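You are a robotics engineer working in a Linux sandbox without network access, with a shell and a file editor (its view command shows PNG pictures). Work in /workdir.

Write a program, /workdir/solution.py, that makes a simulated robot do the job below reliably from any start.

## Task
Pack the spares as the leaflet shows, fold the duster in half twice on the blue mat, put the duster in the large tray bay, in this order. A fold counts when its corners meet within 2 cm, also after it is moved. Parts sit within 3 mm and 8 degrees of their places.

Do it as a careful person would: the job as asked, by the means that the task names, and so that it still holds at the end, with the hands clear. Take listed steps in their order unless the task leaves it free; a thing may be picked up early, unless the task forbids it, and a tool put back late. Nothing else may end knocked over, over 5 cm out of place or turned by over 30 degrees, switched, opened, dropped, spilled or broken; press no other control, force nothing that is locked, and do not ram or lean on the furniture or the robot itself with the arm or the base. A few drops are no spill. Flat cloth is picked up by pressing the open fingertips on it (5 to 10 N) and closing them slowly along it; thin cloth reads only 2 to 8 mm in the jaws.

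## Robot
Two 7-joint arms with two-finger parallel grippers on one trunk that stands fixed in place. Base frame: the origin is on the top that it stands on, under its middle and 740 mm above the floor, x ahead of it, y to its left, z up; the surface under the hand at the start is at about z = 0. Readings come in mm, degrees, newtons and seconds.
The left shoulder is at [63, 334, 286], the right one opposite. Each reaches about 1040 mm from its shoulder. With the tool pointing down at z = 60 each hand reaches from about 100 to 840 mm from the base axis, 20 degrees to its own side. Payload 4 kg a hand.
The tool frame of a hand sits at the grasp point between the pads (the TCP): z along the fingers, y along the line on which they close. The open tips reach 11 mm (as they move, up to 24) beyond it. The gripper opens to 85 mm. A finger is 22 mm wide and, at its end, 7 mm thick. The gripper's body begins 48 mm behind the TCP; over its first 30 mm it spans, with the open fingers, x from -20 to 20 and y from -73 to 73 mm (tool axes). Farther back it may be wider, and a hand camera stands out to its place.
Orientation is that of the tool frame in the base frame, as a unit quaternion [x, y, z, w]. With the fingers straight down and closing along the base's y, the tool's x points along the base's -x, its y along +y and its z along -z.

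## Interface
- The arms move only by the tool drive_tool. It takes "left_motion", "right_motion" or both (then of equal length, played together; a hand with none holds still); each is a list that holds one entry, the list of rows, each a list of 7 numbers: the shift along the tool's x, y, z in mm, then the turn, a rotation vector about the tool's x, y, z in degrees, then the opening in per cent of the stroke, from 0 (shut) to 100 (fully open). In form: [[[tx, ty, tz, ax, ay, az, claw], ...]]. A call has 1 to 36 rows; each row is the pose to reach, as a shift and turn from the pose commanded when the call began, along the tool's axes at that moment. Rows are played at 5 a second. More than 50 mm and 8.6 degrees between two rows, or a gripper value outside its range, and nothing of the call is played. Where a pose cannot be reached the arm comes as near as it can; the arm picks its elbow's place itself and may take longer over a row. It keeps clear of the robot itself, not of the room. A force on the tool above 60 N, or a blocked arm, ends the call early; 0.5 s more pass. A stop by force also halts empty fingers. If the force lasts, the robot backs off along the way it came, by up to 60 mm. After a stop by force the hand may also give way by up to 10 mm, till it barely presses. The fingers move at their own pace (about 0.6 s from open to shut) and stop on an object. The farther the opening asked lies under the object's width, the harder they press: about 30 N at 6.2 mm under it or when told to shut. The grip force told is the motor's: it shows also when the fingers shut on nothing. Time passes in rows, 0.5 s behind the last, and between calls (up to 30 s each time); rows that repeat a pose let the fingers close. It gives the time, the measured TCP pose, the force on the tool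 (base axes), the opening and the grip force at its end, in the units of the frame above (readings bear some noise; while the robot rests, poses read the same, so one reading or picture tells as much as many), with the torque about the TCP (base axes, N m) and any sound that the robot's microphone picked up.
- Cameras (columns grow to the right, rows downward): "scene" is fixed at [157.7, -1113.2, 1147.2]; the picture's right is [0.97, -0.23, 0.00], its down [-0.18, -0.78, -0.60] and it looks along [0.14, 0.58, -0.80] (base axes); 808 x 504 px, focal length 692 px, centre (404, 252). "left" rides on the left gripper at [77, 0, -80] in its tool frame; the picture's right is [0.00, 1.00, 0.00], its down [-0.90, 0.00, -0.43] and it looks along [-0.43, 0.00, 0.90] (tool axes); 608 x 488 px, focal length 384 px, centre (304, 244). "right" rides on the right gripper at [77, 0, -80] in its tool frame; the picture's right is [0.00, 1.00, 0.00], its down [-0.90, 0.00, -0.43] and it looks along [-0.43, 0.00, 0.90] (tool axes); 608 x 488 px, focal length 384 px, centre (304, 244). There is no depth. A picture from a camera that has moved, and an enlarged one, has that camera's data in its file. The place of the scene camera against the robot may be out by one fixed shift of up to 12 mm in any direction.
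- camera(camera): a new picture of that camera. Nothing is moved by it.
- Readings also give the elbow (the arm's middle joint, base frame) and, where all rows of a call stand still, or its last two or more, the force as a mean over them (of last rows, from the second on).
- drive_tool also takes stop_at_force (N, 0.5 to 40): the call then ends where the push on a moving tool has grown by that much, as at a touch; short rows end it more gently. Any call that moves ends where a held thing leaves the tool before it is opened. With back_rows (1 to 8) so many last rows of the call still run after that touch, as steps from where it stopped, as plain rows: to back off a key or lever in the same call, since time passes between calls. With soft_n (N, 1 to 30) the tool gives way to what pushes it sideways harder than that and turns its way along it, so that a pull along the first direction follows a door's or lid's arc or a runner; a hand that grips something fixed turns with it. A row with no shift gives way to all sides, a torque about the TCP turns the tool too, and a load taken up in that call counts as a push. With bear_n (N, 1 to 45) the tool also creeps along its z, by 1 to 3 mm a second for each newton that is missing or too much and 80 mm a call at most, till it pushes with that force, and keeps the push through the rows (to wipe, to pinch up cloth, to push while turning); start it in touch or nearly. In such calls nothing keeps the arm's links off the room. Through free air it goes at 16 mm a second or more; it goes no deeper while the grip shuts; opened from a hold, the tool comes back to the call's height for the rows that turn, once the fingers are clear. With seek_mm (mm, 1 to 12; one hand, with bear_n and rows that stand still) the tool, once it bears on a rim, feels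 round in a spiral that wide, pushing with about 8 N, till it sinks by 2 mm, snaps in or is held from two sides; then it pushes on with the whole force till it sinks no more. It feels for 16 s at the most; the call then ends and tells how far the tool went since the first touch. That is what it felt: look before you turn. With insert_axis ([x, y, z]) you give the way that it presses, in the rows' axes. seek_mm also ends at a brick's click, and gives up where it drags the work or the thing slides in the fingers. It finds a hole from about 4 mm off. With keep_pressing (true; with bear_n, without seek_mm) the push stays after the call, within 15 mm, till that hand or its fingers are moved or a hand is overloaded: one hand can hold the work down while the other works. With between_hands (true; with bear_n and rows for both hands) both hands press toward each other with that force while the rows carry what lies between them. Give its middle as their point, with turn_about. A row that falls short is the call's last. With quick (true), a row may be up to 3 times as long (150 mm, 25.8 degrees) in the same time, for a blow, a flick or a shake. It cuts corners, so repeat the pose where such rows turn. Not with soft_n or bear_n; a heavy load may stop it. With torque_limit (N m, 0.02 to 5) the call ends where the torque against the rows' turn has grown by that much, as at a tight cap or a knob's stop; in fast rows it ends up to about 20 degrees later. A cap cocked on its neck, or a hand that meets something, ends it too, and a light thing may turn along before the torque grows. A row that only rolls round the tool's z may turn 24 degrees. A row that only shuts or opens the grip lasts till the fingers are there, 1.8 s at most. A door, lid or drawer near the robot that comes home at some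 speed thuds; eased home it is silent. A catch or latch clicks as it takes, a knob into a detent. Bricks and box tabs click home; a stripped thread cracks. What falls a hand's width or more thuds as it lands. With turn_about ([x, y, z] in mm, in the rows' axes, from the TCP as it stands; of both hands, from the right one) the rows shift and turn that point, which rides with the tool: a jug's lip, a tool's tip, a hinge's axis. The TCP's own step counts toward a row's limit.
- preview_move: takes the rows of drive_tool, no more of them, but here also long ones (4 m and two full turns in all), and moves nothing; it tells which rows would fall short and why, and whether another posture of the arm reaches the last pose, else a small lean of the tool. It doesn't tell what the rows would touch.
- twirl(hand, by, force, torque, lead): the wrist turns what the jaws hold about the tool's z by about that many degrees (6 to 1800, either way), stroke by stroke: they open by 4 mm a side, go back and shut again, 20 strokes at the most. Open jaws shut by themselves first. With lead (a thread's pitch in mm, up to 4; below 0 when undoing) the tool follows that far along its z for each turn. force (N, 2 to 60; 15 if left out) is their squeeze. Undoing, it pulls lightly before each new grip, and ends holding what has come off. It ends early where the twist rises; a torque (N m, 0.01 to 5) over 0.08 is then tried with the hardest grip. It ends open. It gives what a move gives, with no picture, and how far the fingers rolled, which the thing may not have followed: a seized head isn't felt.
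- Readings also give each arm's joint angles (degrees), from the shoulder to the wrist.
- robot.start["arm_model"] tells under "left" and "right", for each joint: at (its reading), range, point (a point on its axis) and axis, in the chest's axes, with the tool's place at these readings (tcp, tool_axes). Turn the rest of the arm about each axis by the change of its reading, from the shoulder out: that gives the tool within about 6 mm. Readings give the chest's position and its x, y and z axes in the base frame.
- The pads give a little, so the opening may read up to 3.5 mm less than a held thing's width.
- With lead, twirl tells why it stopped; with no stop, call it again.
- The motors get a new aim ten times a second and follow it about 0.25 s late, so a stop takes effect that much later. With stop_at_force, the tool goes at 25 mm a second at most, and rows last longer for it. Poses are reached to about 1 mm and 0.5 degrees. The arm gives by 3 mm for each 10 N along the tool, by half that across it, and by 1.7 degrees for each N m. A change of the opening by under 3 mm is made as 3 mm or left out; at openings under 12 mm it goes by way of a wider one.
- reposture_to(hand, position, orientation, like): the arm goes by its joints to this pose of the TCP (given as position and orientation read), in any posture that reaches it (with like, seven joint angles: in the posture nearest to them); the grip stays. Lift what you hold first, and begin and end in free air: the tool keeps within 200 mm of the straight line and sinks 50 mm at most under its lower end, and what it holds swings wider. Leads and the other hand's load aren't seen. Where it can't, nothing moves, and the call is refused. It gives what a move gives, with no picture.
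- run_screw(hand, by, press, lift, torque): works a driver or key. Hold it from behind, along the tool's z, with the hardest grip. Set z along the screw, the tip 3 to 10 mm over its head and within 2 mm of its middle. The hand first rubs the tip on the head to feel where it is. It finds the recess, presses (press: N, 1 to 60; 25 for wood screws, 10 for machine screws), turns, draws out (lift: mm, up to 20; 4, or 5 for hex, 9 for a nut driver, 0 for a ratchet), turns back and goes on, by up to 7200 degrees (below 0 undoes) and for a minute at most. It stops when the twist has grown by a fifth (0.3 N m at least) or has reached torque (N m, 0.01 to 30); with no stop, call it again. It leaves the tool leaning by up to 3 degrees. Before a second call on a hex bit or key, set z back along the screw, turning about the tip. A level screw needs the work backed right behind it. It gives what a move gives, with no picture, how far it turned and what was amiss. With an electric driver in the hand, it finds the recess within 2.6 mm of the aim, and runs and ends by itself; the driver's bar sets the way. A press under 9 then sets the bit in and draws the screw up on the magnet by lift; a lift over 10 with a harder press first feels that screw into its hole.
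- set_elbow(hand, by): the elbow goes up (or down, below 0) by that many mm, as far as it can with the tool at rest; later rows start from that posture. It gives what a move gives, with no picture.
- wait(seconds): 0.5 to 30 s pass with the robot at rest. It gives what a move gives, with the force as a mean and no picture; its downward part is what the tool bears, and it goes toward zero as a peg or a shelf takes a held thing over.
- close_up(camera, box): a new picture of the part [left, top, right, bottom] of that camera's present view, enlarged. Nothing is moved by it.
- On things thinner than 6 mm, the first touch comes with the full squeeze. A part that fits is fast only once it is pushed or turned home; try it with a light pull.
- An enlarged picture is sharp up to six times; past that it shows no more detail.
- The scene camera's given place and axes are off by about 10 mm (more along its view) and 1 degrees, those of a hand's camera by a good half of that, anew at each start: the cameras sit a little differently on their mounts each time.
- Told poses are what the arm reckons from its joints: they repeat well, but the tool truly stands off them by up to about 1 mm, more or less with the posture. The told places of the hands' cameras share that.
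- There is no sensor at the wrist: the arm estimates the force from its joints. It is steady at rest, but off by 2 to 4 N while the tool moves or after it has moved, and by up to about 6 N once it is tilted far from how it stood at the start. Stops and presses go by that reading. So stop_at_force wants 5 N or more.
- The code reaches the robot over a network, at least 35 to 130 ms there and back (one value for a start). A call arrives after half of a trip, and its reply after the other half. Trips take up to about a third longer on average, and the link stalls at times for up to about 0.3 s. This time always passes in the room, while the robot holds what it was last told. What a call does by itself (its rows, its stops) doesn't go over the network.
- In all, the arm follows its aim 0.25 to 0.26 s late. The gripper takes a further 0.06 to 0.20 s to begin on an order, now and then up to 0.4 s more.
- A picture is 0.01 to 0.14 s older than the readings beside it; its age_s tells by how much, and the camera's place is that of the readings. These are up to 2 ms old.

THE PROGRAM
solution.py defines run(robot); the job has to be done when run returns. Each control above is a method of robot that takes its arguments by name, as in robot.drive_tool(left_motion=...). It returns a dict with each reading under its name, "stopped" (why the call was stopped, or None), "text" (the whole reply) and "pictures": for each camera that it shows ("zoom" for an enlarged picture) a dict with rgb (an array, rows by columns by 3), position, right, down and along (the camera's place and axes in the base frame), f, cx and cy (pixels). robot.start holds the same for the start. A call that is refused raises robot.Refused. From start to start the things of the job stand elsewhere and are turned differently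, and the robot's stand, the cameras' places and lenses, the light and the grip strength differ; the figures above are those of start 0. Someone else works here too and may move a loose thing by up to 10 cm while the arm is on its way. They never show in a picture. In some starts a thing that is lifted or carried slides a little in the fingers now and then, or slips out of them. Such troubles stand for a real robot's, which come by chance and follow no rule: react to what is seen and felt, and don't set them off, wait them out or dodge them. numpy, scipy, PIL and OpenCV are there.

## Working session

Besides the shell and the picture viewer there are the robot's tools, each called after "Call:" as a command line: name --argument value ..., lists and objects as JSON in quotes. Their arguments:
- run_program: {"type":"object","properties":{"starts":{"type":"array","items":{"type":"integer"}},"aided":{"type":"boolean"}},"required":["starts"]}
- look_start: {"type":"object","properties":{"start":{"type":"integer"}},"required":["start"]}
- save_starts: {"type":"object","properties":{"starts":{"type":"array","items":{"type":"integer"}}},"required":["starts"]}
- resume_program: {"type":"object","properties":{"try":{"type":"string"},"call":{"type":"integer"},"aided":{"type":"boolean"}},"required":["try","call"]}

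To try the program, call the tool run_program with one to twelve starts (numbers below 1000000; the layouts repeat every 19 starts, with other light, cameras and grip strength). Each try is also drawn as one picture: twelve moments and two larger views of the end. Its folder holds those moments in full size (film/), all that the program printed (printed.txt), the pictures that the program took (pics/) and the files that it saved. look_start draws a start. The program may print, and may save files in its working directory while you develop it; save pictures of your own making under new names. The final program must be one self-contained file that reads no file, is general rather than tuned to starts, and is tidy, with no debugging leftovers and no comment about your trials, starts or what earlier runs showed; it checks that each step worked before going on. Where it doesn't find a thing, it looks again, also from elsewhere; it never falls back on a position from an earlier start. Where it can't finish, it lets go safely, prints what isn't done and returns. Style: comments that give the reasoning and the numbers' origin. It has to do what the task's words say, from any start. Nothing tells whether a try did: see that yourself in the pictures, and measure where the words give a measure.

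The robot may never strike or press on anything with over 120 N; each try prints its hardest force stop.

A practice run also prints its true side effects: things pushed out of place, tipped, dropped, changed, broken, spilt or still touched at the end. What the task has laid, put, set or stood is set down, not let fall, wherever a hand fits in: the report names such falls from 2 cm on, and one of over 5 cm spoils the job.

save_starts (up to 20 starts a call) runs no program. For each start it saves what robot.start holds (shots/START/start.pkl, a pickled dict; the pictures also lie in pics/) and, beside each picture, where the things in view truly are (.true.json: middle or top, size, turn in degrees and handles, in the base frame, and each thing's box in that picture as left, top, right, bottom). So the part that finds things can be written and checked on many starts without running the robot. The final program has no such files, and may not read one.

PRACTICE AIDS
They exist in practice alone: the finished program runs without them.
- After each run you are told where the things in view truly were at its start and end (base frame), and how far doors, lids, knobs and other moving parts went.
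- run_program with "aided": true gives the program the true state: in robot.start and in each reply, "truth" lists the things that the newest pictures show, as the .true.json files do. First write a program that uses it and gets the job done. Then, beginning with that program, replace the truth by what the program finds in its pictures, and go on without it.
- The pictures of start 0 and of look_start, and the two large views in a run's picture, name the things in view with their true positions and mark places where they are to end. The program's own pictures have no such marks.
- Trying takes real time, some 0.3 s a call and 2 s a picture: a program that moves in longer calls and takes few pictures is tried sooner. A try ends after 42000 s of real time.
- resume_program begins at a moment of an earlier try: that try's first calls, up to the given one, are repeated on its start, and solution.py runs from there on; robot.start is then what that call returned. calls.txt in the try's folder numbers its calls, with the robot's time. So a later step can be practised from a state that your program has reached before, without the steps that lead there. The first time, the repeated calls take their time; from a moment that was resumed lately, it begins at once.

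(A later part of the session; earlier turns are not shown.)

```bash
cd /workdir && wc -l dev/src/*.py && cat dev/src/g_fold.py | sed -n 1,330p
```

```text
   118 dev/src/a_head.py
   314 dev/src/b_see.py
   187 dev/src/c_move.py
   110 dev/src/d_bench.py
   430 dev/src/e_pack.py
   172 dev/src/f_outline.py
   723 dev/src/g_fold.py
    58 dev/src/z_run.py
  2112 total


# --------------------------------------------------------------------------- the duster

CLOTH_TOP = MAT_TOP + 2.0
# Mat coordinates that leave room for both hands between the trunk, the right arm's foot, the leaflet and the tray.
RIGHT_HEM, NEAR_HEM, FAR_HEM = 160.0, -65.0, 205.0
FOLDED = DUSTER / 2 + 3   # width across a fold: its two halves never lie quite flush
MEET = 20.0     # how near to each other the corners of a fold have to be
LIP = 13.0      # the least height that is allowed for at the top corner
LAG = 9.0       # how far carrying the stack sets its top layer back; the next one goes half as far
LAYER = 0.85    # thickness of the cloth under a pressing finger
STACK = 3.9     # what four layers raise a finger by, when it is sent to press them
PINCH = 45.0    # opening from which flat cloth is gathered
INSET = 18.0    # from a corner to the middle of the fingers that hold it
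OTHER = {"left": "right", "right": "left"}
ABREAST, WIDEST = 195.0, 285.0   # least and greatest distance of the hands side by side
PATIENCE = 7200.0                # seconds after which the duster is not begun again


class Folder:
    """Spreads the duster, folds it and lays it in the bay."""

    def __init__(self, bench):
        self.bench, self.arms, self.mat = bench, bench.arms, bench.mat
        self.yaw = self.mat.yaw + 180   # jaws across the line between the hands, cameras toward the tray
        self.sure = []                  # places known to be the cloth's own corners
        self.used = []                  # places where it was last held
        self.repeats = 1                # how often in a row it was held there
        self.drawn = None               # the way that it was last drawn over the mat

    def late(self):
        """Whether this is the last attempt, which is carried through as well as it goes."""
        return self.arms.now["time_s"] > PATIENCE

    # ---- looking

    def view_of(self, hand, place, height):
        """The outline from right above `place`. The camera is tipped so that it shows above the fingers."""
        pose = Pose.looking(at_height(place, 0) - self.mat.u * height * np.tan(np.radians(13)),
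                            height / np.cos(np.radians(13)), self.yaw, 13)
        view = self.bench.look(hand, pose)
        if hand == "left" and self.arms.now["left_joint angles"][2] < -50:   # its elbow is swinging out toward the wall
            self.bench.park(hand)
        return Outline(view, CLOTH_TOP)

    def survey(self, place=None):
        """The whole outline, wherever the duster has got to."""
        mat = self.mat
        place = mat(0, 70) if place is None else place
        self.bench.park("right")
        for hand, place in (("left", place), ("left", mat(-120, 120)), ("right", mat(300, 0)), ("left", mat(20, 250))):
            if hand == "right":
                self.bench.park("left")
            outline = self.view_of(hand, place, 540)
            if outline.area and not outline.whole and np.hypot(*(outline.middle - place)[:2]) > 40:
                outline = self.view_of(hand, outline.middle, 560)
            if outline.area:
                return outline
            self.bench.park(hand)
        raise Trouble("the duster was not found")

    # ---- taking hold

    def reach(self, hand, tips, yaw, gap=0.0, way=None):
        """The pose with the fingertips at `tips`, leaning toward `way` as much as the arm needs. By
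        default that is along the fingers' width, so that both of them touch."""
        if way is None:
            way = heading(yaw) * np.sign(heading(yaw) @ (SHOULDER[hand] - tips))
        pose = Pose.of_tips(tips, yaw, 0 * UP, gap)
        for _ in range(3):
            pose = Pose.of_tips(tips, yaw, Pose(pose.place, yaw).eased(hand, way).lean, gap)
        return pose

    def strain(self, hand, grip):
        """How awkward a grip is, from 0 on; infinite if the hand would be too near the tray's walls or the leaflet."""
        (u, v), in_tray = self.mat.local(grip.place), self.bench.tray.local(grip.place)
        lean = np.linalg.norm(grip.lean)
        clear = u < 188 and v < (220 if u > -20 else 300) or hand == "right" and np.all(abs(in_tray - BAY_CENTRE) < (72, 58))
        if not clear or lean > 36 or np.hypot(*grip.place[:2]) < 80:
            return np.inf
        return lean / 100 + max(abs(grip.yaw - 110) - 60, 0) / 200

    def corner_grip(self, hand, outline, corner, toward, inset=INSET):
        """Jaws across the hem that runs from this corner toward the other hand, the outer finger off the cloth."""
        hem = unit(sum(corner.edges)) if corner.angle < 60 else max(corner.edges, key=lambda edge: edge @ toward)
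        hem = hem if hem @ toward > 0.7 else toward
        frame = Frame(corner.place, bearing(hem))
        along, across = frame.local(outline.points).T
        under = across[(abs(along - inset) < 8) & (abs(across) < 45)]
        side = np.sign(frame.v @ (outline.middle - corner.place))
        # 6 mm inside the hem; a tip that is narrower than the jaws is taken by its middle.
        if len(under) == 0:
            offset = 0.0
        elif np.ptp(under) > 6 and (abs(along - inset)[abs(across) < 45] < 2).sum() > 5 and np.ptp(under) < 34:
            offset = (under.max() + under.min()) / 2
        else:
            offset = side * (np.percentile(side * under, 15) + 6)
        yaw = bearing(hem if hand == "left" else -hem) + 180
        return self.reach(hand, frame(inset, offset, CLOTH_TOP), 135 + wrap(yaw - 135), PINCH)

    def holding(self, *hands):
        return all(self.arms.gripping(hand) for hand in hands)

    def pinch(self, grips):
        """Press the open fingertips on the cloth and shut them slowly. The force that the arm
        reckons may be some newtons off, so a hand that stays empty tries again with more."""
        arms, empty = self.arms, list(grips)
        if not arms.go(**{hand: grip.shifted(85 * UP) for hand, grip in grips.items()}):
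            return False
        for force in (7, 10):
            arms.go(15.0, **{hand: [arms.aim[hand].but(place=grips[hand].place + 18 * UP), grips[hand].shifted(18 * UP)] for hand in empty})
            for hand in 2 * empty:
                if arms.force(hand)[2] < force / 2:
                    arms.touch(hand, arms.aim[hand].place[2] - grips[hand].place[2] + 9)
            for _ in range(3):   # cloth that slides from under a finger ends the call, as if it had been dropped
                wide = max(map(arms.width, empty))
                if wide < 13 or arms.play({hand: [arms.aim[hand].but(gap=gap) for gap in closing(wide)] for hand in empty}, bear_n=force):
                    break
            log("  pinched", *[(h[0], round(arms.measured(h).place[2]), arms.width(h)) for h in grips])
            if not (empty := [hand for hand in grips if not self.holding(hand)]):
                return True
        return False

    def let_go(self, *hands, gap=36.0):
        self.arms.jaws(3, **{hand: gap for hand in hands})
        self.arms.lift(130, *hands, step=15.0)

    def ready(self):
        """Poses from which the hands can get to any grips side by side."""
        return {"left": Pose(self.mat(-80, 100, 220), self.yaw), "right": Pose(self.mat(160, 100, 220), self.yaw)}

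    def abreast(self, us, path):
        """Poses that take the fingertips of the hands, each at its u, along a path of (v, z)."""
        return {hand: [self.reach(hand, self.mat(u, v, z), self.yaw, way=-self.mat.v) for v, z in path] for hand, u in us.items()}

    def track(self, us, path, step=20.0):
        return self.arms.go(step, -self.mat.v, **self.abreast(us, path))

    def raising(self, grips, us, z):
        """Poses from two grips up to the height z over the mat's middle. The hands swing round each
        other, since on straight lines they could come too close."""
        starts = {hand: grip.shifted(60 * UP).but(gap=0.0) for hand, grip in grips.items()}
        ends = self.abreast(us, [(100, z)])
        rows = {hand: [starts[hand]] for hand in HANDS}
        for t in (0.25, 0.5, 0.75, 1.0):
            left, right = (starts[hand].toward(ends[hand][0], t) for hand in HANDS)
            line = right.place - left.place
            apart = unit(line) * max(us["right"] - us["left"] - np.linalg.norm(line), 0) / 2
            rows["left"].append(left.shifted(-apart).eased("left"))
            rows["right"].append(right.shifted(apart).eased("right"))
        return rows

    @staticmethod
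    def stations(grips, beyond):
        """The hands' u that keep their distance, with `beyond` mm of cloth outside the right one."""
        span = min(np.hypot(*(grips["right"].place - grips["left"].place)[:2]), WIDEST)
        return {"left": RIGHT_HEM - beyond - span, "right": RIGHT_HEM - beyond}

    # ---- spreading

    def rate(self, corner):
        return corner.clean + 0.2 * (corner.angle < 100) + 0.4 * corner.among(self.sure) - 0.3 * self.repeats * corner.among(self.used)

    def best_pair(self, outline):
        """The two places most likely to be the ends of one hem, and the grips for them; None if there are none."""
        plans, longest = [], DUSTER + 30 if outline.area > 0.6 * DUSTER ** 2 else np.inf   # opposite corners would halve it
        for left, right in outline.pairs():
            span = np.linalg.norm(right.place - left.place)
            toward = unit(right.place - left.place)
            # The arms can cross only a little. Two doubled corners would just keep the folds between them.
            if ABREAST + 2 * INSET < span < longest and toward[1] < 0.5 and max(left.clean, right.clean) > 0.55:
                # A grip creases the corner beside it. Once the duster is open, they are taken as far off as there is room for.
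                inset = min((span - ABREAST) / 2, 2 * INSET if outline.area > 0.85 * DUSTER ** 2 else INSET)
                grips = {"left": self.corner_grip("left", outline, left, toward, inset),
                         "right": self.corner_grip("right", outline, right, -toward, inset)}
                merit = self.rate(left) + self.rate(right) - sum(self.strain(*g) for g in grips.items())
                merit += (span < DUSTER + 15) * (0.3 + 0.5 * outline.straight(left.place, right.place))
                if outline.area > 0.85 * DUSTER ** 2:   # from the far side it is laid out best, with the fingers plumb
                    merit += 0.4 * (min(self.mat.local(c.place)[1] for c in (left, right)) > 130)
                plans.append((merit, (left, right), grips, inset + right.short))
        for merit, pair, grips, overhang in sorted((p for p in plans if p[0] > -np.inf), key=lambda plan: -plan[0])[:8]:
            up = self.raising(grips, self.stations(grips, overhang), 290)
            if self.arms.can({hand: [self.ready()[hand], grip.shifted(85 * UP), grip] + up[hand] for hand, grip in grips.items()}):
                log(" pair", merit, *[c.clean for c in pair], *[c.short for c in pair], *[self.mat.local(g.place) for g in grips.values()],
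                    *[round(g.yaw) for g in grips.values()], np.linalg.norm(grips["right"].lean))
                return pair, grips, overhang
            log(" cannot", merit, *[self.mat.local(g.place) for g in grips.values()])
        return None

    def lay_out(self, beyond, onward, stretch=False, flap=0.0):
        """Hang the duster from both hands and lay it out toward the far (1) or near (-1) side of the mat.
        It is held `beyond` mm from its right side, and `flap` mm farther in than at its hem."""
        mat, arms = self.mat, self.arms
        us = self.stations(arms.aim, beyond)
        arms.go(25.0, **self.raising(arms.aim, us, 290))
        if not self.holding(*HANDS):
            return self.go_on_singly()
        room = us["left"] - (us["right"] - WIDEST)
        if stretch and room > 15:
            # A stop at 5 N comes some 15 mm after the cloth is taut, as the arms give.
            arms.go(5.0, left=arms.aim["left"].shifted(-room * mat.u), stop_at_force=5)
            us["left"] = min(us["left"], mat.local(arms.aim["left"].place)[0] + 15)
            log("  taut", us["right"] - us["left"], arms.now["stopped"] and "stop", arms.force("left") @ mat.u)
        first, last = (NEAR_HEM - 22, FAR_HEM - 22) if onward > 0 else (FAR_HEM + 5, NEAR_HEM + 8)
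        # Some 245 mm hang below the fingers. The hands go a little farther than that, so that it ends up taut.
        for path, step in (([(first, 290), (first, 262 - flap)], 25.0), ([(last - (70 + flap) * onward, 70), (last - flap * onward, 12)], 15.0)):
            if not self.holding(*HANDS) or not self.track(us, path, step):
                return self.go_on_singly()
        log("  held", arms.width("left"), arms.width("right"))
        self.let_go(*HANDS)
        self.used = [mat(us["left"] - INSET, last + 15 * onward), mat(RIGHT_HEM, last + 15 * onward)]
        self.drawn = onward * mat.v

    def go_on_singly(self):
        """One of two hands has lost the duster: the other still has to lay it down."""
        hand = max(HANDS, key=self.arms.width)
        log("  singly", hand, self.arms.width(hand))
        self.let_go(OTHER[hand])
        self.bench.park(OTHER[hand])
        if self.holding(hand):
            self.trail(hand)
        self.let_go(hand)

    def hang_out(self, outline, turn_over, pair, grips, overhang):
        """Take it at two places and lay it out anew."""
        left, right = (corner.place for corner in pair)
        # It leaves the jaws cleanly only if it trails on the side where it lay when they took it. That matters
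        # when these are surely its corners; if not, it is laid outward, where its next ones are best reached.
        onward = -1 if np.cross(right - left, outline.middle - left)[2] > 0 else 1
        onward = -onward if turn_over else onward if min(map(self.rate, pair)) > 0.6 else 1
        log("  flip" if turn_over else "  same", onward)
        self.arms.go(**self.ready())
        self.repeats = self.repeats + 1 if all(c.among(self.used) for c in pair) else 1
        self.sure, self.used = [], [left, right]
        if self.pinch(grips):
            self.lay_out(overhang, onward, stretch=not outline.straight(left, right))
        else:
            self.let_go(*HANDS)

    def drag_out(self, outline):
        """Begin afresh: hang the duster from one hand, by its top layer and near one of its own corners.
        On the tray's smooth floor a pinch takes all layers, so from there it is only brought back, with those corners trailing."""
        plans, in_tray = [], np.all(abs(self.bench.tray.local(outline.middle)) < TRAY_HALF)
        for corner in outline.corners():
            inward = unit(sum(corner.edges))
            merit = self.rate(corner) + corner.among(self.sure)
            if in_tray and self.sure:
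                merit = np.linalg.norm(corner.place - self.sure[0]) / 100
            for hand in HANDS:
                for depth in (40, 70):
                    grip = self.reach(hand, corner.place + depth * inward, 135 + wrap(bearing(inward) - 45, 180), PINCH)
                    plans.append((merit - self.strain(hand, grip) - (hand == "right") - depth / 30, hand, grip, corner))
        for merit, hand, grip, corner in sorted(plans, key=lambda plan: -plan[0]):
            self.bench.park(OTHER[hand])
            if merit > -np.inf and self.arms.can({hand: [grip.shifted(85 * UP), grip]}):
                log(" drag", hand, self.mat.local(grip.place), grip.yaw)
                self.sure, self.used = [], [corner.place]
                if not (self.pinch({hand: grip}) and self.trail(hand, 270 if in_tray else 400)):
                    self.let_go(hand)
                return
        raise Trouble("the duster lies where it can't be picked up")

    def trail(self, hand, z=400):
        """Draw the duster out along the mat, from hanging at the height z. What trails farthest is a corner. Hung from that
        as well, it shows the next corners. True if it has been let go."""
        mat, arms = self.mat, self.arms
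        start, end = (mat(130, 60, 365), mat(-140, 180, 40)) if hand == "left" else (mat(-90, 130, z), mat(150, 110, 40))
        arms.lift(250 if hand == "left" else z, hand, step=25.0)
        for place, step in ((start, 25.0), (end, 20.0)):
            if self.holding(hand):
                arms.go(step, **{hand: Pose(place, self.yaw)})
        self.used, self.drawn = [], unit(at_height(end - start, 0))
        if hand == "right" or not self.holding(hand):
            return False
        outline = self.view_tail()
        tail = min(outline.corners() if outline.area else [], key=lambda c: c.place @ self.drawn, default=None)
        if tail is None:
            return False
        grip = self.corner_grip("right", outline, tail, unit(at_height(end - tail.place, 0)))
        log(" tail", mat.local(grip.place), grip.yaw, np.linalg.norm(grip.lean))
        if np.hypot(*(grip.place - end)[:2]) < ABREAST - 20 or self.strain("right", grip) == np.inf or not arms.can(
                {"right": [grip.shifted(85 * UP), grip]}):
            return False
        if not self.pinch({"right": grip}):
            self.let_go("right")
            return False
        self.lay_out(INSET, 1, stretch=True)
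        self.sure = self.used[1:]
        return True

    def view_tail(self):
        return Outline(self.bench.look("right", Pose.looking(self.mat(20, 100), 420, self.yaw, 20)), CLOTH_TOP)

    def lies_flat(self, outline, limit):
        """Its corners, if it lies open and nothing is amiss by `limit`."""
        quad = outline.quad(self.mat.yaw)
        short, bulge = outline.misfit(quad)
        log(" flat?", outline.area / DUSTER ** 2, lengths(quad), short, bulge, once=1)
        amiss = max(*short, bulge - 12, *abs(lengths(quad) - DUSTER - 1) - 3)
        return quad if outline.whole and outline.area > 0.88 * DUSTER ** 2 and amiss < limit else None

    def straighten(self, outline):
        """Of a duster that lies open but for its corners: get those out. Each mend has the shortfalls that it suits,
        for corners that are curled up and for others: working outward would only roll a tuck farther under."""
        for mend, curled, other in ((self.sweep_out, (15, 45), (0, 0)), (self.roll_out, (8, 45), (8, TUCK)),
                                    (self.untuck, (0, 0), (9, 21)), (self.roll_out, (9, 45), (9, TUCK))):
            if (quad := self.lies_flat(outline, 45)) is None:
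                break
            faults = []
            for k, short in enumerate(outline.misfit(quad)[0]):
                least, most = curled if outline.curled(quad[k], short) else other
                if least <= short < most:
                    faults.append((quad[k], outward(quad, k), short))
                elif mend == self.untuck and short < 9 and self.drawn is not None:   # the hem that was held may be tucked under as a whole
                    for j in (k ^ 1, 3 - k):
                        way, lack = unit(quad[k] - quad[j]), DUSTER + 1 - np.linalg.norm(quad[k] - quad[j])
                        if way @ self.drawn > 0.8 and 11 < lack < 30:
                            faults.append((quad[k] + 20 * unit(quad[j ^ 2] - quad[k]), way, max(lack, 14)))
            for fault in faults:
                mend(*fault, 1)
            outline = self.survey(quad.mean(axis=0)) if faults else outline
        return outline

    def part_tails(self, outline):
        """Doubled over, it trails two corners, one on the other, just where a finger has to press. Draw the
        upper one back; or, if that turns out to be the longer one, farther out. Gives the new outline."""
        tail = outline.farthest(-self.drawn)
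        inward = unit(at_height(outline.middle - tail, 0))
        self.draw(tail + 68 * inward, 45 * inward, 2)
```

```bash
cd /workdir && sed -n 330,730p dev/src/g_fold.py
```

```text
        self.draw(tail + 68 * inward, 45 * inward, 2)
        outline = self.survey()
        if ((shorter := outline.farthest(-self.drawn)) - tail) @ inward > 12:
            self.draw(shorter + 35 * inward, -75 * inward, 2)
            outline = self.survey()
        return outline

    def spread(self):
        """Lay the duster out again and again, each time by its best corners, until it lies flat.
        Gives its corners and outline, or None."""
        best, stale = 0.7, 2   # heaped or folded, it is first hung from one hand
        for rounds in range(12):
            outline = self.straighten(self.survey())
            # Each new grip creases it too, so a fault that stays is put up with in the end.
            if (quad := self.lies_flat(outline, 25 if self.late() else min(8 + 0.7 * rounds, 14))) is not None:
                return quad, outline
            open_part = outline.area / DUSTER ** 2
            if self.drawn is not None:   # what trails farthest lies farthest from the hands, and of a square that is a corner
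                outline = self.part_tails(outline) if 0.33 < open_part < 0.6 else outline
                self.sure, self.drawn = self.sure + [outline.farthest(-self.drawn)], None
            best, stale = (open_part, 0) if open_part > best + 0.08 else (best, stale + 1)
            if stale < (5 if best > 0.8 and open_part > 0.55 else 2) and (plan := self.best_pair(outline)) is not None:
                quad = self.lies_flat(outline, 45)   # turned over, a tuck becomes a curl, which a finger can reach
                self.hang_out(outline, quad is not None and outline.tucked(quad), *plan)
            else:
                self.drag_out(outline)
                best, stale = 0.0, 0
        return None

    # ---- smoothing

    def pressing(self, hand, place, yaw, layers, height):
        """The pose of the shut fingers at this height over where they would press that many layers flat."""
        in_tray = np.all(abs(self.bench.tray.local(place)) < TRAY_HALF)
        floor = TRAY_FLOOR if in_tray else MAT_TOP * (abs(self.mat.local(place)).max() < MAT_HALF + 6)
        lean = np.linalg.norm(self.reach(hand, at_height(place, floor), yaw, way=-self.mat.v).lean)
        touch = floor + LAYER * layers + 7 * np.sin(np.radians(lean))   # leaning, they touch with an edge
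        return self.reach(hand, at_height(place, touch + height), yaw, way=-self.mat.v)

    def work(self, way, poses, step, *yaws):
        """With whichever hand can, and its jaws along `way` if it can: go through poses(hand, yaw), the first
        and last of which are in free air."""
        square = sorted((y for y in bearing(way) + (-90, 90, 270, 450) if -25 < y < 295), key=lambda y: abs(y - 130))
        for hand in HANDS:
            for yaw in (*square, *yaws):
                rows = poses(hand, yaw)
                if self.strain(hand, rows[len(rows) // 2]) == np.inf or np.linalg.norm(rows[-2].lean) > 40:
                    continue
                self.bench.park(OTHER[hand])
                # On the near side the hand is under the other arm, and has to come out before it can rise.
                above, after = rows[0].shifted(45 * UP), rows[-1].shifted(45 * UP)
                out = after.shifted(max(70 - self.mat.local(after.place)[1], 0) * self.mat.v)
                if self.arms.can({hand: [above, rows[2], rows[-2], after, out]}):
                    self.arms.go(**{hand: [above, rows[0]]})
                    self.arms.go(step, -self.mat.v, **{hand: rows[1:]})
                    self.arms.go(**{hand: [after, out]})
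                    return
        log("  no stroke")

    def stroke(self, origin, way, layers, path, step):
        """Take the shut fingers of either hand along a path of (distance from `origin` along `way`, height).
        The arm gives 3 mm at 10 N, so that a height of -1 presses lightly and one of -3 firmly."""
        path = (path[0][0], 25), *path, (path[-1][0], 25)
        self.work(way, lambda hand, yaw: [self.pressing(hand, origin + d * way, yaw, layers, z) for d, z in path], step, self.yaw)

    def roll_out(self, corner, way, short, layers):
        """Pat toward a corner in low hops. The hops lift a dog-ear over, and the pats take out its crease.
        A plain stroke would not do: the cloth clings to the fingers and pleats ahead of them."""
        reach = max(2 * short + 15, 37)
        stops, hop = np.linspace(-reach, -4, int(reach / 12) + 1, retstep=True)
        path = [(d + ahead, z) for d in stops for ahead, z in ((0, 6), (0, 2), (0, -3), (0, -3), (0, 2.5), (hop / 2, 6))]
        self.stroke(corner, way, layers, path[:-1], 8.0)
        log("  rolled", short, snap=1)

    def pat(self, start, end, count, layers):
        """Press straight down at so many places from `start` to `end`."""
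        stops = np.linspace(0, np.linalg.norm(end - start), count)
        self.stroke(start, unit(end - start), layers, [(d, z) for d in stops for z in (25, 8, -3, -3, 25)][1:-1], 20.0)
        log("  patted", snap=1)

    def smooth(self, pin, way, layers, above):
        """Hold the cloth down at `pin` with one finger and spread the other along `way`, that far `above` it.
        5 mm above, it rolls out a hem that lies curled back; lower, it irons a fold."""
        path = [(14, 25), (14, 4), *((gap, -2) for gap in np.linspace(14, STROKE, 13)), (STROKE, -2), (STROKE, 25)]
        self.work(way, lambda hand, yaw: [astride(at_height(pin, MAT_TOP + LAYER * layers + z), way, yaw, gap, above) for gap, z in path], 11.0)
        log("  smoothed", snap=1)

    def sweep_out(self, corner, way, short, layers):
        """Roll out a large curl, which would rather push the whole duster along than open."""
        self.smooth(corner - max(2 * short + 30, 92) * way, way, layers, 5.0)

    def untuck(self, corner, way, short, layers):
        """Press on a corner that is tucked under and draw it inward: its tip clings to what is below and comes
        out behind the fingers. Then step back onto the tip and draw it out to its place."""
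        on, off = -0.9 * short - 7, -2.9 * short - 11
        self.stroke(corner, way, layers, [(on, 2), (on, -1), (on, -1), (off, -1), (off, -1), (off, 5), (off + short, 5),
                                          (off + short, -2), (off + short, -2), (-7, -1), (-7, -3), (-7, -3)], 4.0)
        log("  untucked", short, snap=1)

    def draw(self, start, way, layers):
        """Move the top layer by one finger. The others stay, as the mat holds better than cloth on cloth."""
        by = np.linalg.norm(way)
        self.stroke(start, way / by, layers, [(0, 8), (0, 2), (0, -1), (0, -1), (by, -1), (by, -1)], 8.0)

    def corner(self, hand, quad, k):
        """A close look at the right (0) or left (1) open corner of a stack: where the top layer's corner
        is, and the one that shows farthest from it."""
        self.bench.park(OTHER[hand])
        frame = Frame(quad[k], bearing(outward(quad, k)) - 45)
        view = self.bench.look(hand, Pose.looking(frame(-50, -20) if k else frame(-38, -38), 230, self.yaw + 45 + 45 * k, 19))
        top, other = (frame(*p) for p in layers_at(view, frame))
        log("  corner", k, self.mat.local(quad[k]), self.mat.local(top), self.mat.local(other), snap=view)
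        return top, other

    # ---- folding

    def midway(self, outline, quad, k):
        """The place on the open duster's midline that is 35 mm from its right (0) or left (1) side."""
        frame = Frame((quad[k] + quad[3 - k]) / 2 + 35 * unit(quad[1 - k] - quad[k]), bearing(quad[k] - quad[3 - k]))
        x, y = frame.local(outline.points).T
        far, near = (np.median(x[(abs(y) < 25) & (side * x > 100)]) for side in (1, -1))
        # Half of what it lacks in length there is creased up at the hem that was last held.
        creased = 0 if self.drawn is None else round(self.drawn @ frame.u) * max(DUSTER + 1 - far + near, 0) / 2
        return frame((far + near + creased) / 2, 0, CLOTH_TOP)

    def fold_once(self, quad, outline):
        """Lift it by its midline, so that both halves hang equally long, and lay them toward the near side."""
        right, left = (self.midway(outline, quad, k) for k in (0, 1))
        yaw = 135 + wrap(bearing(right - left) + 45)
        self.arms.go(**self.ready())
        if self.pinch({"left": self.reach("left", left, yaw, PINCH), "right": self.reach("right", right, yaw, PINCH)}):
            us = self.stations(self.arms.aim, 28)
            self.arms.go(15.0, **self.raising(self.arms.aim, us, 166))
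            self.track(us, [(FAR_HEM, 166)])
            # The hems are swept along the mat before they bear weight, so that none of them is left curled ahead.
            self.track(us, [(FAR_HEM - 5, 128), (160, 114), (115, 85), (70, 40), (35, 12)], 12.0)
            log("  held", self.arms.width("left"), self.arms.width("right"))
        self.let_go(*HANDS, gap=34.0)

    def overlap(self, quad, seen, hidden):
        """Of the half-folded duster: its top layer's right and left corners, and how far each is from the one below
        it, to the right and outward. The lower ones stay put and may get covered, so they are kept from look
        to look: where they were first `seen`, or else where they must have been `hidden` at first."""
        hem, tops = Frame(quad[0], bearing(quad[0] - quad[1])), []
        for k in (0, 1):
            top, other = self.corner("left", quad, k)
            tops.append(top)
            if np.linalg.norm(other - top) > 3.5:   # less is only the hem's own thickness
                seen.setdefault(k, other)
        for k, j in ((0, 1), (1, 0)):   # most of what lacks at one end stands over at the other
            hidden.setdefault(k, tops[k] + 0.7 * ((seen.get(j, tops[j]) - tops[j]) @ hem.u) * hem.u)
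        return tops, hem.local([seen.get(k, hidden[k]) for k in (0, 1)]) - hem.local(tops)

    def even_up(self, quad, tops, lacks):
        """Draw the top layer straight, if that gains anything. Cloth can be pulled but not pushed, and it swings
        round like a sheet of paper: for each mm that a corner is pulled aside, the other one goes 1.2 mm outward."""
        moves = np.transpose([(1, -0.1, 1, 1.2), (-1, 1.2, -1, -0.1)])   # of both corners, as the right or the left one is pulled
        pulls = nnls(moves, 0.9 * lacks.ravel())[0]   # a little less, since too much can't be undone
        k, hem = int(pulls.argmax()), Frame((0, 0), bearing(quad[0] - quad[1]))
        way = hem(*(moves @ pulls).reshape(2, 2)[k])
        if np.linalg.norm(way) < 5:
            return False
        self.draw(tops[k] - 28 * outward(quad, k), way, 2)
        log("  evened", k, hem.local(way), snap=1)
        return True

    def unfold(self, quad, tops):
        """Open the half-folded duster again: pinch the top layer alone, with both fingers inside its corners `tops`."""
        hem = Frame((quad[0] + quad[1]) / 2, bearing(quad[0] - quad[1]))
        grips = {hand: self.reach(hand, hem(u, np.clip(hem.local(top)[1], -35, 0) - 32, CLOTH_TOP + 2), 135 + wrap(hem.yaw + 45), PINCH)
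                 for hand, u, top in zip(("right", "left"), (100, -100), tops)}
        if all(self.strain(*grip) < np.inf for grip in grips.items()):
            log(" unfold")
            self.arms.go(**self.ready())
            if self.pinch(grips):
                self.lay_out(35, 1, flap=20)
            else:
                self.let_go(*HANDS)

    def take_edge(self, hand, edge, inward, yaw, layers, depths, draw=0.0, ease=0):
        """Take all layers at an edge, where a pinch would gather only the top one. One finger presses on them and
        draws the top layer inward by `draw`. Then the other comes down on the mat and shoves the edge up to the
        first. From the opening `ease` on they stop pressing, so that a thick arch is not crushed into pleats.
        Gives at which of the `depths` from the edge they are held, or None."""
        arms, high = self.arms, LAYER * layers

        def pose(inner, gap, level, z):   # the hand rolls so that the outer finger is on that level
            tips = at_height(edge, MAT_TOP + (high + level) / 2 + z) + (inner - max(gap, 8) / 2) * inward
            return Pose.of_tips(tips, yaw, np.degrees((high - level) / (max(gap, 14) + 7)) * inward, gap)
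        # The outer finger starts 10 mm off the edge, and is 20 thick at the height of the tray's rim.
        if self.bench.tray.local(edge)[0] > -TRAY_HALF[0] - 34:
            return None
        self.bench.park(OTHER[hand])
        for depth in depths:   # enough for the layers to arch up between the fingers
            wide = min(depth + 10, STROKE)
            down = [pose(depth - draw, wide - draw, 5 * (draw > 0), z) for z in (60, 10, 3, -1, -1)]
            shut = [pose(depth, gap, 0, -1.8) for gap in (wide, *closing(wide))]
            if not arms.can({hand: [down[0], down[-1], shut[-1]]}):
                log("  no take")
                return None
            arms.go(**{hand: down[0]})
            arms.go(8.0, **{hand: down[1:]})
            if draw > 0:
                arms.go(**{hand: [pose(depth - d, wide - d, 5, -1) for d in (*np.arange(draw, 3, -4), 0, 0)]})
            if ease:
                arms.play({hand: [p for p in shut if p.gap >= ease + 3] + [pose(depth, ease, 0, -1.8)] * 2}, bear_n=10)
                log("  arched", snap=1)
                arms.play({hand: [pose(depth - (ease - max(gap, 8)) / 2, gap, 0, z) for gap, z in easing(ease)]})
            else:
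                arms.play({hand: shut}, bear_n=10)
            arms.go(3.0, **{hand: [arms.aim[hand].but(gap=0.0).shifted(4 * UP)] * 5})
            log("  taken", depth, draw, arms.width(hand), snap=1)
            # The top layer alone, doubled, reads 2 mm. A kink that stands across the jaws keeps them from the inner layers.
            if 2.2 < arms.width(hand) < (99 if ease or depth == depths[-1] else 7.5):
                return depth
            arms.go(**{hand: [pose(depth, gap, 0, 0) for gap in (14, 25, 40, 55, wide)]})
            arms.lift(110, hand)
            draw = 0.0
        return None

    def fold_twice(self, outline, quad, shift):
        """Turn the right end over onto the left one like a page. The top layer's corners lie `shift` to the
        right of the bottom one's. False if it wasn't got hold of."""
        arms, share = self.arms, 0.63   # held nearer the open side, which would otherwise trail behind
        start, end = quad[:2] + (1 - share) * DUSTER / 2 * np.cross(unit(quad[0] - quad[1]), UP)
        along = unit(end - start)
        start, yaw = outline.edge(start, along), self.yaw - 90 + wrap(bearing(along) - self.yaw)
        if (depth := self.take_edge("left", start, along, yaw, 2, (61, 74), max(19 + share * shift, 0))) is None:
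            return False
        held, hinge = arms.aim["left"].but(gap=0.0), at_height((start + end) / 2, 0)
        radius = (end - start) @ along / 2 - depth + 15   # the arch that is held takes that much with it
        # The fingers lean over with the page as far as the trunk lets them, so that the hem flops outward when they open.
        for lean in (35, 20, 5):
            arc = [Pose.of_tips(hinge - radius * np.cos(np.pi * t) * along + (8 + 10 * t + 0.8 * radius * np.sin(np.pi * t)) * UP,
                                yaw, -lean * t * along, 0.0) for t in np.linspace(0, 1, 9)[2:]]
            out = arc[-1].but(lean=-lean / 2 * along, gap=24.0)
            away = [out.shifted(45 * along + 2 * UP), out.shifted(50 * along + 60 * UP)]
            if arms.can({"left": [arc[-1].but(gap=24.0), *away]}):
                break
        arms.go(8.0, left=[held.shifted(3 * along + 15 * UP), held.shifted(18 * along + 40 * UP)])
        arms.go(12.0, left=arc)
        arms.jaws(2, left=24.0)
        arms.go(6.0, left=away)
        log("  turned", lean, snap=1)
        for t in (0.62, 0.88):
            self.smooth(t * quad[1] + (1 - t) * quad[2] - (92 if depth < 70 else 118) * along, along, 4, 5.0)
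        return True

    def match_page(self, quad, hem):
        """Draw the turned page to where the carrying will set its corners back onto the two below them,
        which are at the origin of `hem`. True if they have come near enough."""
        for rounds in range(3):
            top, other = hem.local(self.corner("left", quad, 1))
            pull = np.clip(top, (-LAG - 2, 0), (-LAG + 1, 4)) - top
            pull[0] = max(pull[0], -2 * LAG - other[0])   # the next layer comes along, and must not stand out too far
            if rounds == 2 or np.linalg.norm(pull) < 5:
                break
            if top[0] > 30:   # its hem still lies curled back
                self.sweep_out(0.9 * quad[1] + 0.1 * quad[2], -hem.u, top[0] / 2, 4)
            else:   # the finger goes ahead of the corner, so that this is pulled and not pushed
                ahead = 27 + 45 * np.maximum(unit(pull) * (1, -1), 0)
                self.draw(hem(*top + ahead * (1, -1)), pull[0] * hem.u + 0.7 * pull[1] * hem.v, 4)
                log("  drawn", pull, snap=1)
        self.sure = [hem(*top)]
        log(" APART left", np.linalg.norm(top + (LAG, 0)), np.linalg.norm(other + (LAG / 2, 0)), snap=1)
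        # As they lie now and as they will. The top one stands up, and the two below may be some mm apart themselves.
        return np.all(np.linalg.norm([top, other, top + (LAG, 0), other + (LAG / 2, 0)], axis=1) < (18, 18, 12, 16))

    def evenly_stacked(self, hem):
        """Feel for the layers that don't show. The shut fingers press on the bare mat, just inside the open corner,
        which is at the origin of `hem`, and farther in. A corner that lies back lacks at the one place, and if
        it is folded back it adds to the other."""
        arms, way, heights = self.arms, unit(hem.v - hem.u), []
        for place in (hem(-50, -10), hem.centre - 6 * way, hem.centre - 29 * way):
            yaw, layers = 135 + wrap(bearing(way) - 45, 180), 4 * bool(heights)
            press = [self.pressing("left", place, yaw, layers, z) for z in (35, 14, 6, 1, -4, -4, -4)]
            here = arms.aim["left"]
            arms.go(left=[here.but(place=at_height(here.place, max(here.place[2], 70))), *press])
            heights.append(arms.measured("left").place[2])
        arms.lift(110, "left")
        at_corner, inside = np.array(heights[1:]) - heights[0]
        log("  felt", self.mat.local(hem.centre), at_corner, inside, snap=1)
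        return at_corner > STACK - 0.25 and inside < STACK + 0.15

    def measure(self, hand, place, height=330, length=FOLDED):
        """Outline and corners of the folded duster, the open right and left ones first; no corners unless
        it is about half its width by this length. A pleat may take 30 mm off a side and do no harm."""
        self.bench.park(OTHER[hand])
        outline = self.view_of(hand, place, height)
        if not outline.area:
            return outline, None
        quad = outline.quad(self.mat.yaw)
        log(" measure", lengths(quad), *outline.misfit(quad), outline.whole, snap=1)
        return outline, quad if np.all(abs(lengths(quad) - (length, FOLDED) * 2) < 33) else None

    def fold(self):
        """Spread it and fold it twice. True if it is fit to be put away."""
        if (flat := self.spread()) is None:
            return False
        self.fold_once(*flat)
        self.sure, self.used, self.drawn = [], [], None
        seen, hidden = {}, {}
        for rounds in range(5):
            outline, quad = self.measure("left", self.mat(30, 95), 500, DUSTER + 6)
            if quad is None:
                break
            tops, lacks = self.overlap(quad, seen, hidden)
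            log(" HALF", lacks.ravel())
            if rounds < 2 and self.even_up(quad, tops, lacks):
                continue
            askew = np.linalg.norm(lacks, axis=1).max() > MEET or abs(lengths(quad) - (DUSTER + 6, FOLDED) * 2).max() > 18
            if askew and not self.late():
                self.unfold(quad, tops)
                break
            if self.fold_twice(outline, quad, -lacks[0, 0]):
                hem = Frame(tops[1], bearing(quad[0] - quad[1]))
                hem = Frame(hem(*lacks[1] / 2), hem.yaw)
                return self.match_page(quad, hem) and self.evenly_stacked(hem) or self.late()
        return False

    # ---- putting away

    def stow(self):
        """Take it by the second fold, which leaves its corners untouched, and lay it in the bay.
        False if it wasn't got hold of."""
        arms, tray = self.arms, self.bench.tray
        for _ in range(2):
            outline, quad = self.measure("left", self.mat(-45, 110))
            if quad is None:
                return False
            ahead = unit(quad[0] + quad[3] - quad[1] - quad[2])
            edge = outline.edge((quad[0] + quad[3]) / 2, -ahead)
            # A deep grip keeps the layers nearly as they lie, where a shallow one draws the upper ones back by 20 mm.
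            if depth := self.take_edge("right", edge, -ahead, 135 + wrap(bearing(ahead) - 45), 4, (77, 77, 67), ease=27):
                break
        else:
            return False

        def pose(place, z, way, lean=20, gap=0.0):   # the fingers point back to the cloth that trails from them
            return Pose.of_tips(at_height(place, z), 135 + wrap(bearing(way) - 45), -lean * way, gap)
        start = edge - (depth - 4) * ahead
        gate = tray(-175, -35)
        way = unit(at_height(gate - start - 25 * ahead, 0))
        arms.go(10.0, right=[pose(start + 3 * ahead, 18, ahead, 15), pose(start + 25 * ahead, 40, unit(ahead + way))])
        arms.go(15.0, right=[pose(start + 25 * ahead + 50 * way, 45, way), pose(gate - 30 * way, 50, way), pose(gate, 60, unit(way + tray.u))])
        log("  gate", arms.width("right"), snap=1)
        path = ((-110, 62, 20), (-55, 56, 20), (-10, 32, 20), (32, 12, 15))
        arms.go(12.0, right=[pose(tray(u, -64), z, tray.u, lean) for u, z, lean in path])
        log("  landed", arms.width("right"), snap=1)
        arms.jaws(3, right=40.0)
        arms.lift(120, "right")
        log("  opened", snap=1)
        self.pat(tray(12, -64), tray(47, -64), 3, 6)
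        return True

    def lip(self, top, way):
        """How high the corner over `top`, which points along `way`, stands from the crease that turning the page
        leaves. Seen from low behind, it shows that much farther out."""
        view = self.bench.look("right", Pose.looking(top, 280, self.yaw - 15, 52))
        outline = Outline(view, TRAY_FLOOR + 1)
        if not outline.area:
            return np.inf
        sight = at_height(outline.farthest(way) - view.place, 0)
        return (view.place[2] - TRAY_FLOOR) * (1 - (top - view.place) @ sight / (sight @ sight))

    def lies_in_bay(self):
        """Whether all of it lies within the bay's walls, with the corners that show together."""
        tray = self.bench.tray
        outline, quad = self.measure("right", tray(*BAY_CENTRE))
        if quad is None:
            return False
        top, other = self.corner("right", quad, 1)
        self.sure = [top]
        at_rim = tray.local(outline.view.hit(outline.view.project(outline.points), TRAY_RIM))
        apart = max(np.linalg.norm((top - p)[:2]) for p in (other, quad[1]))
        lip = self.lip(top, outward(quad, 1))
        log(" APART right", np.linalg.norm(top - other), np.linalg.norm((top - quad[1])[:2]), lip, (abs(at_rim - BAY_CENTRE) - BAY_HALF).max(), snap=1)
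        return np.all(abs(at_rim - BAY_CENTRE) < BAY_HALF) and np.hypot(apart, max(lip, LIP)) < MEET


def astride(pin, way, yaw, gap, above):
    """The pose with the outside of one fingertip at `pin`, and the other finger along `way`, that far `above` it."""
    lean = np.arcsin(above / (gap + 7))
    return Pose.of_tips(pin + (gap / 2 + 7) * (np.cos(lean) * way + np.sin(lean) * UP), yaw, np.degrees(lean) * way, gap)


def closing(wide):
    """Openings for a slow pinch. Under 12 mm each step would go by way of a wider one, so the last stretch is one step."""
    return [wide, wide, wide, *np.arange(wide - 4, 12.5, -4), 0, 0, 0]


def easing(gap):
    """Openings and rises by which pressing fingers come off the mat and shut on the ridge between them."""
    return (gap, 1), (gap, 3), (gap - 4, 4), ((gap + 9) / 2, 5), (13, 5), (0, 5), (0, 5), (0, 5)
```

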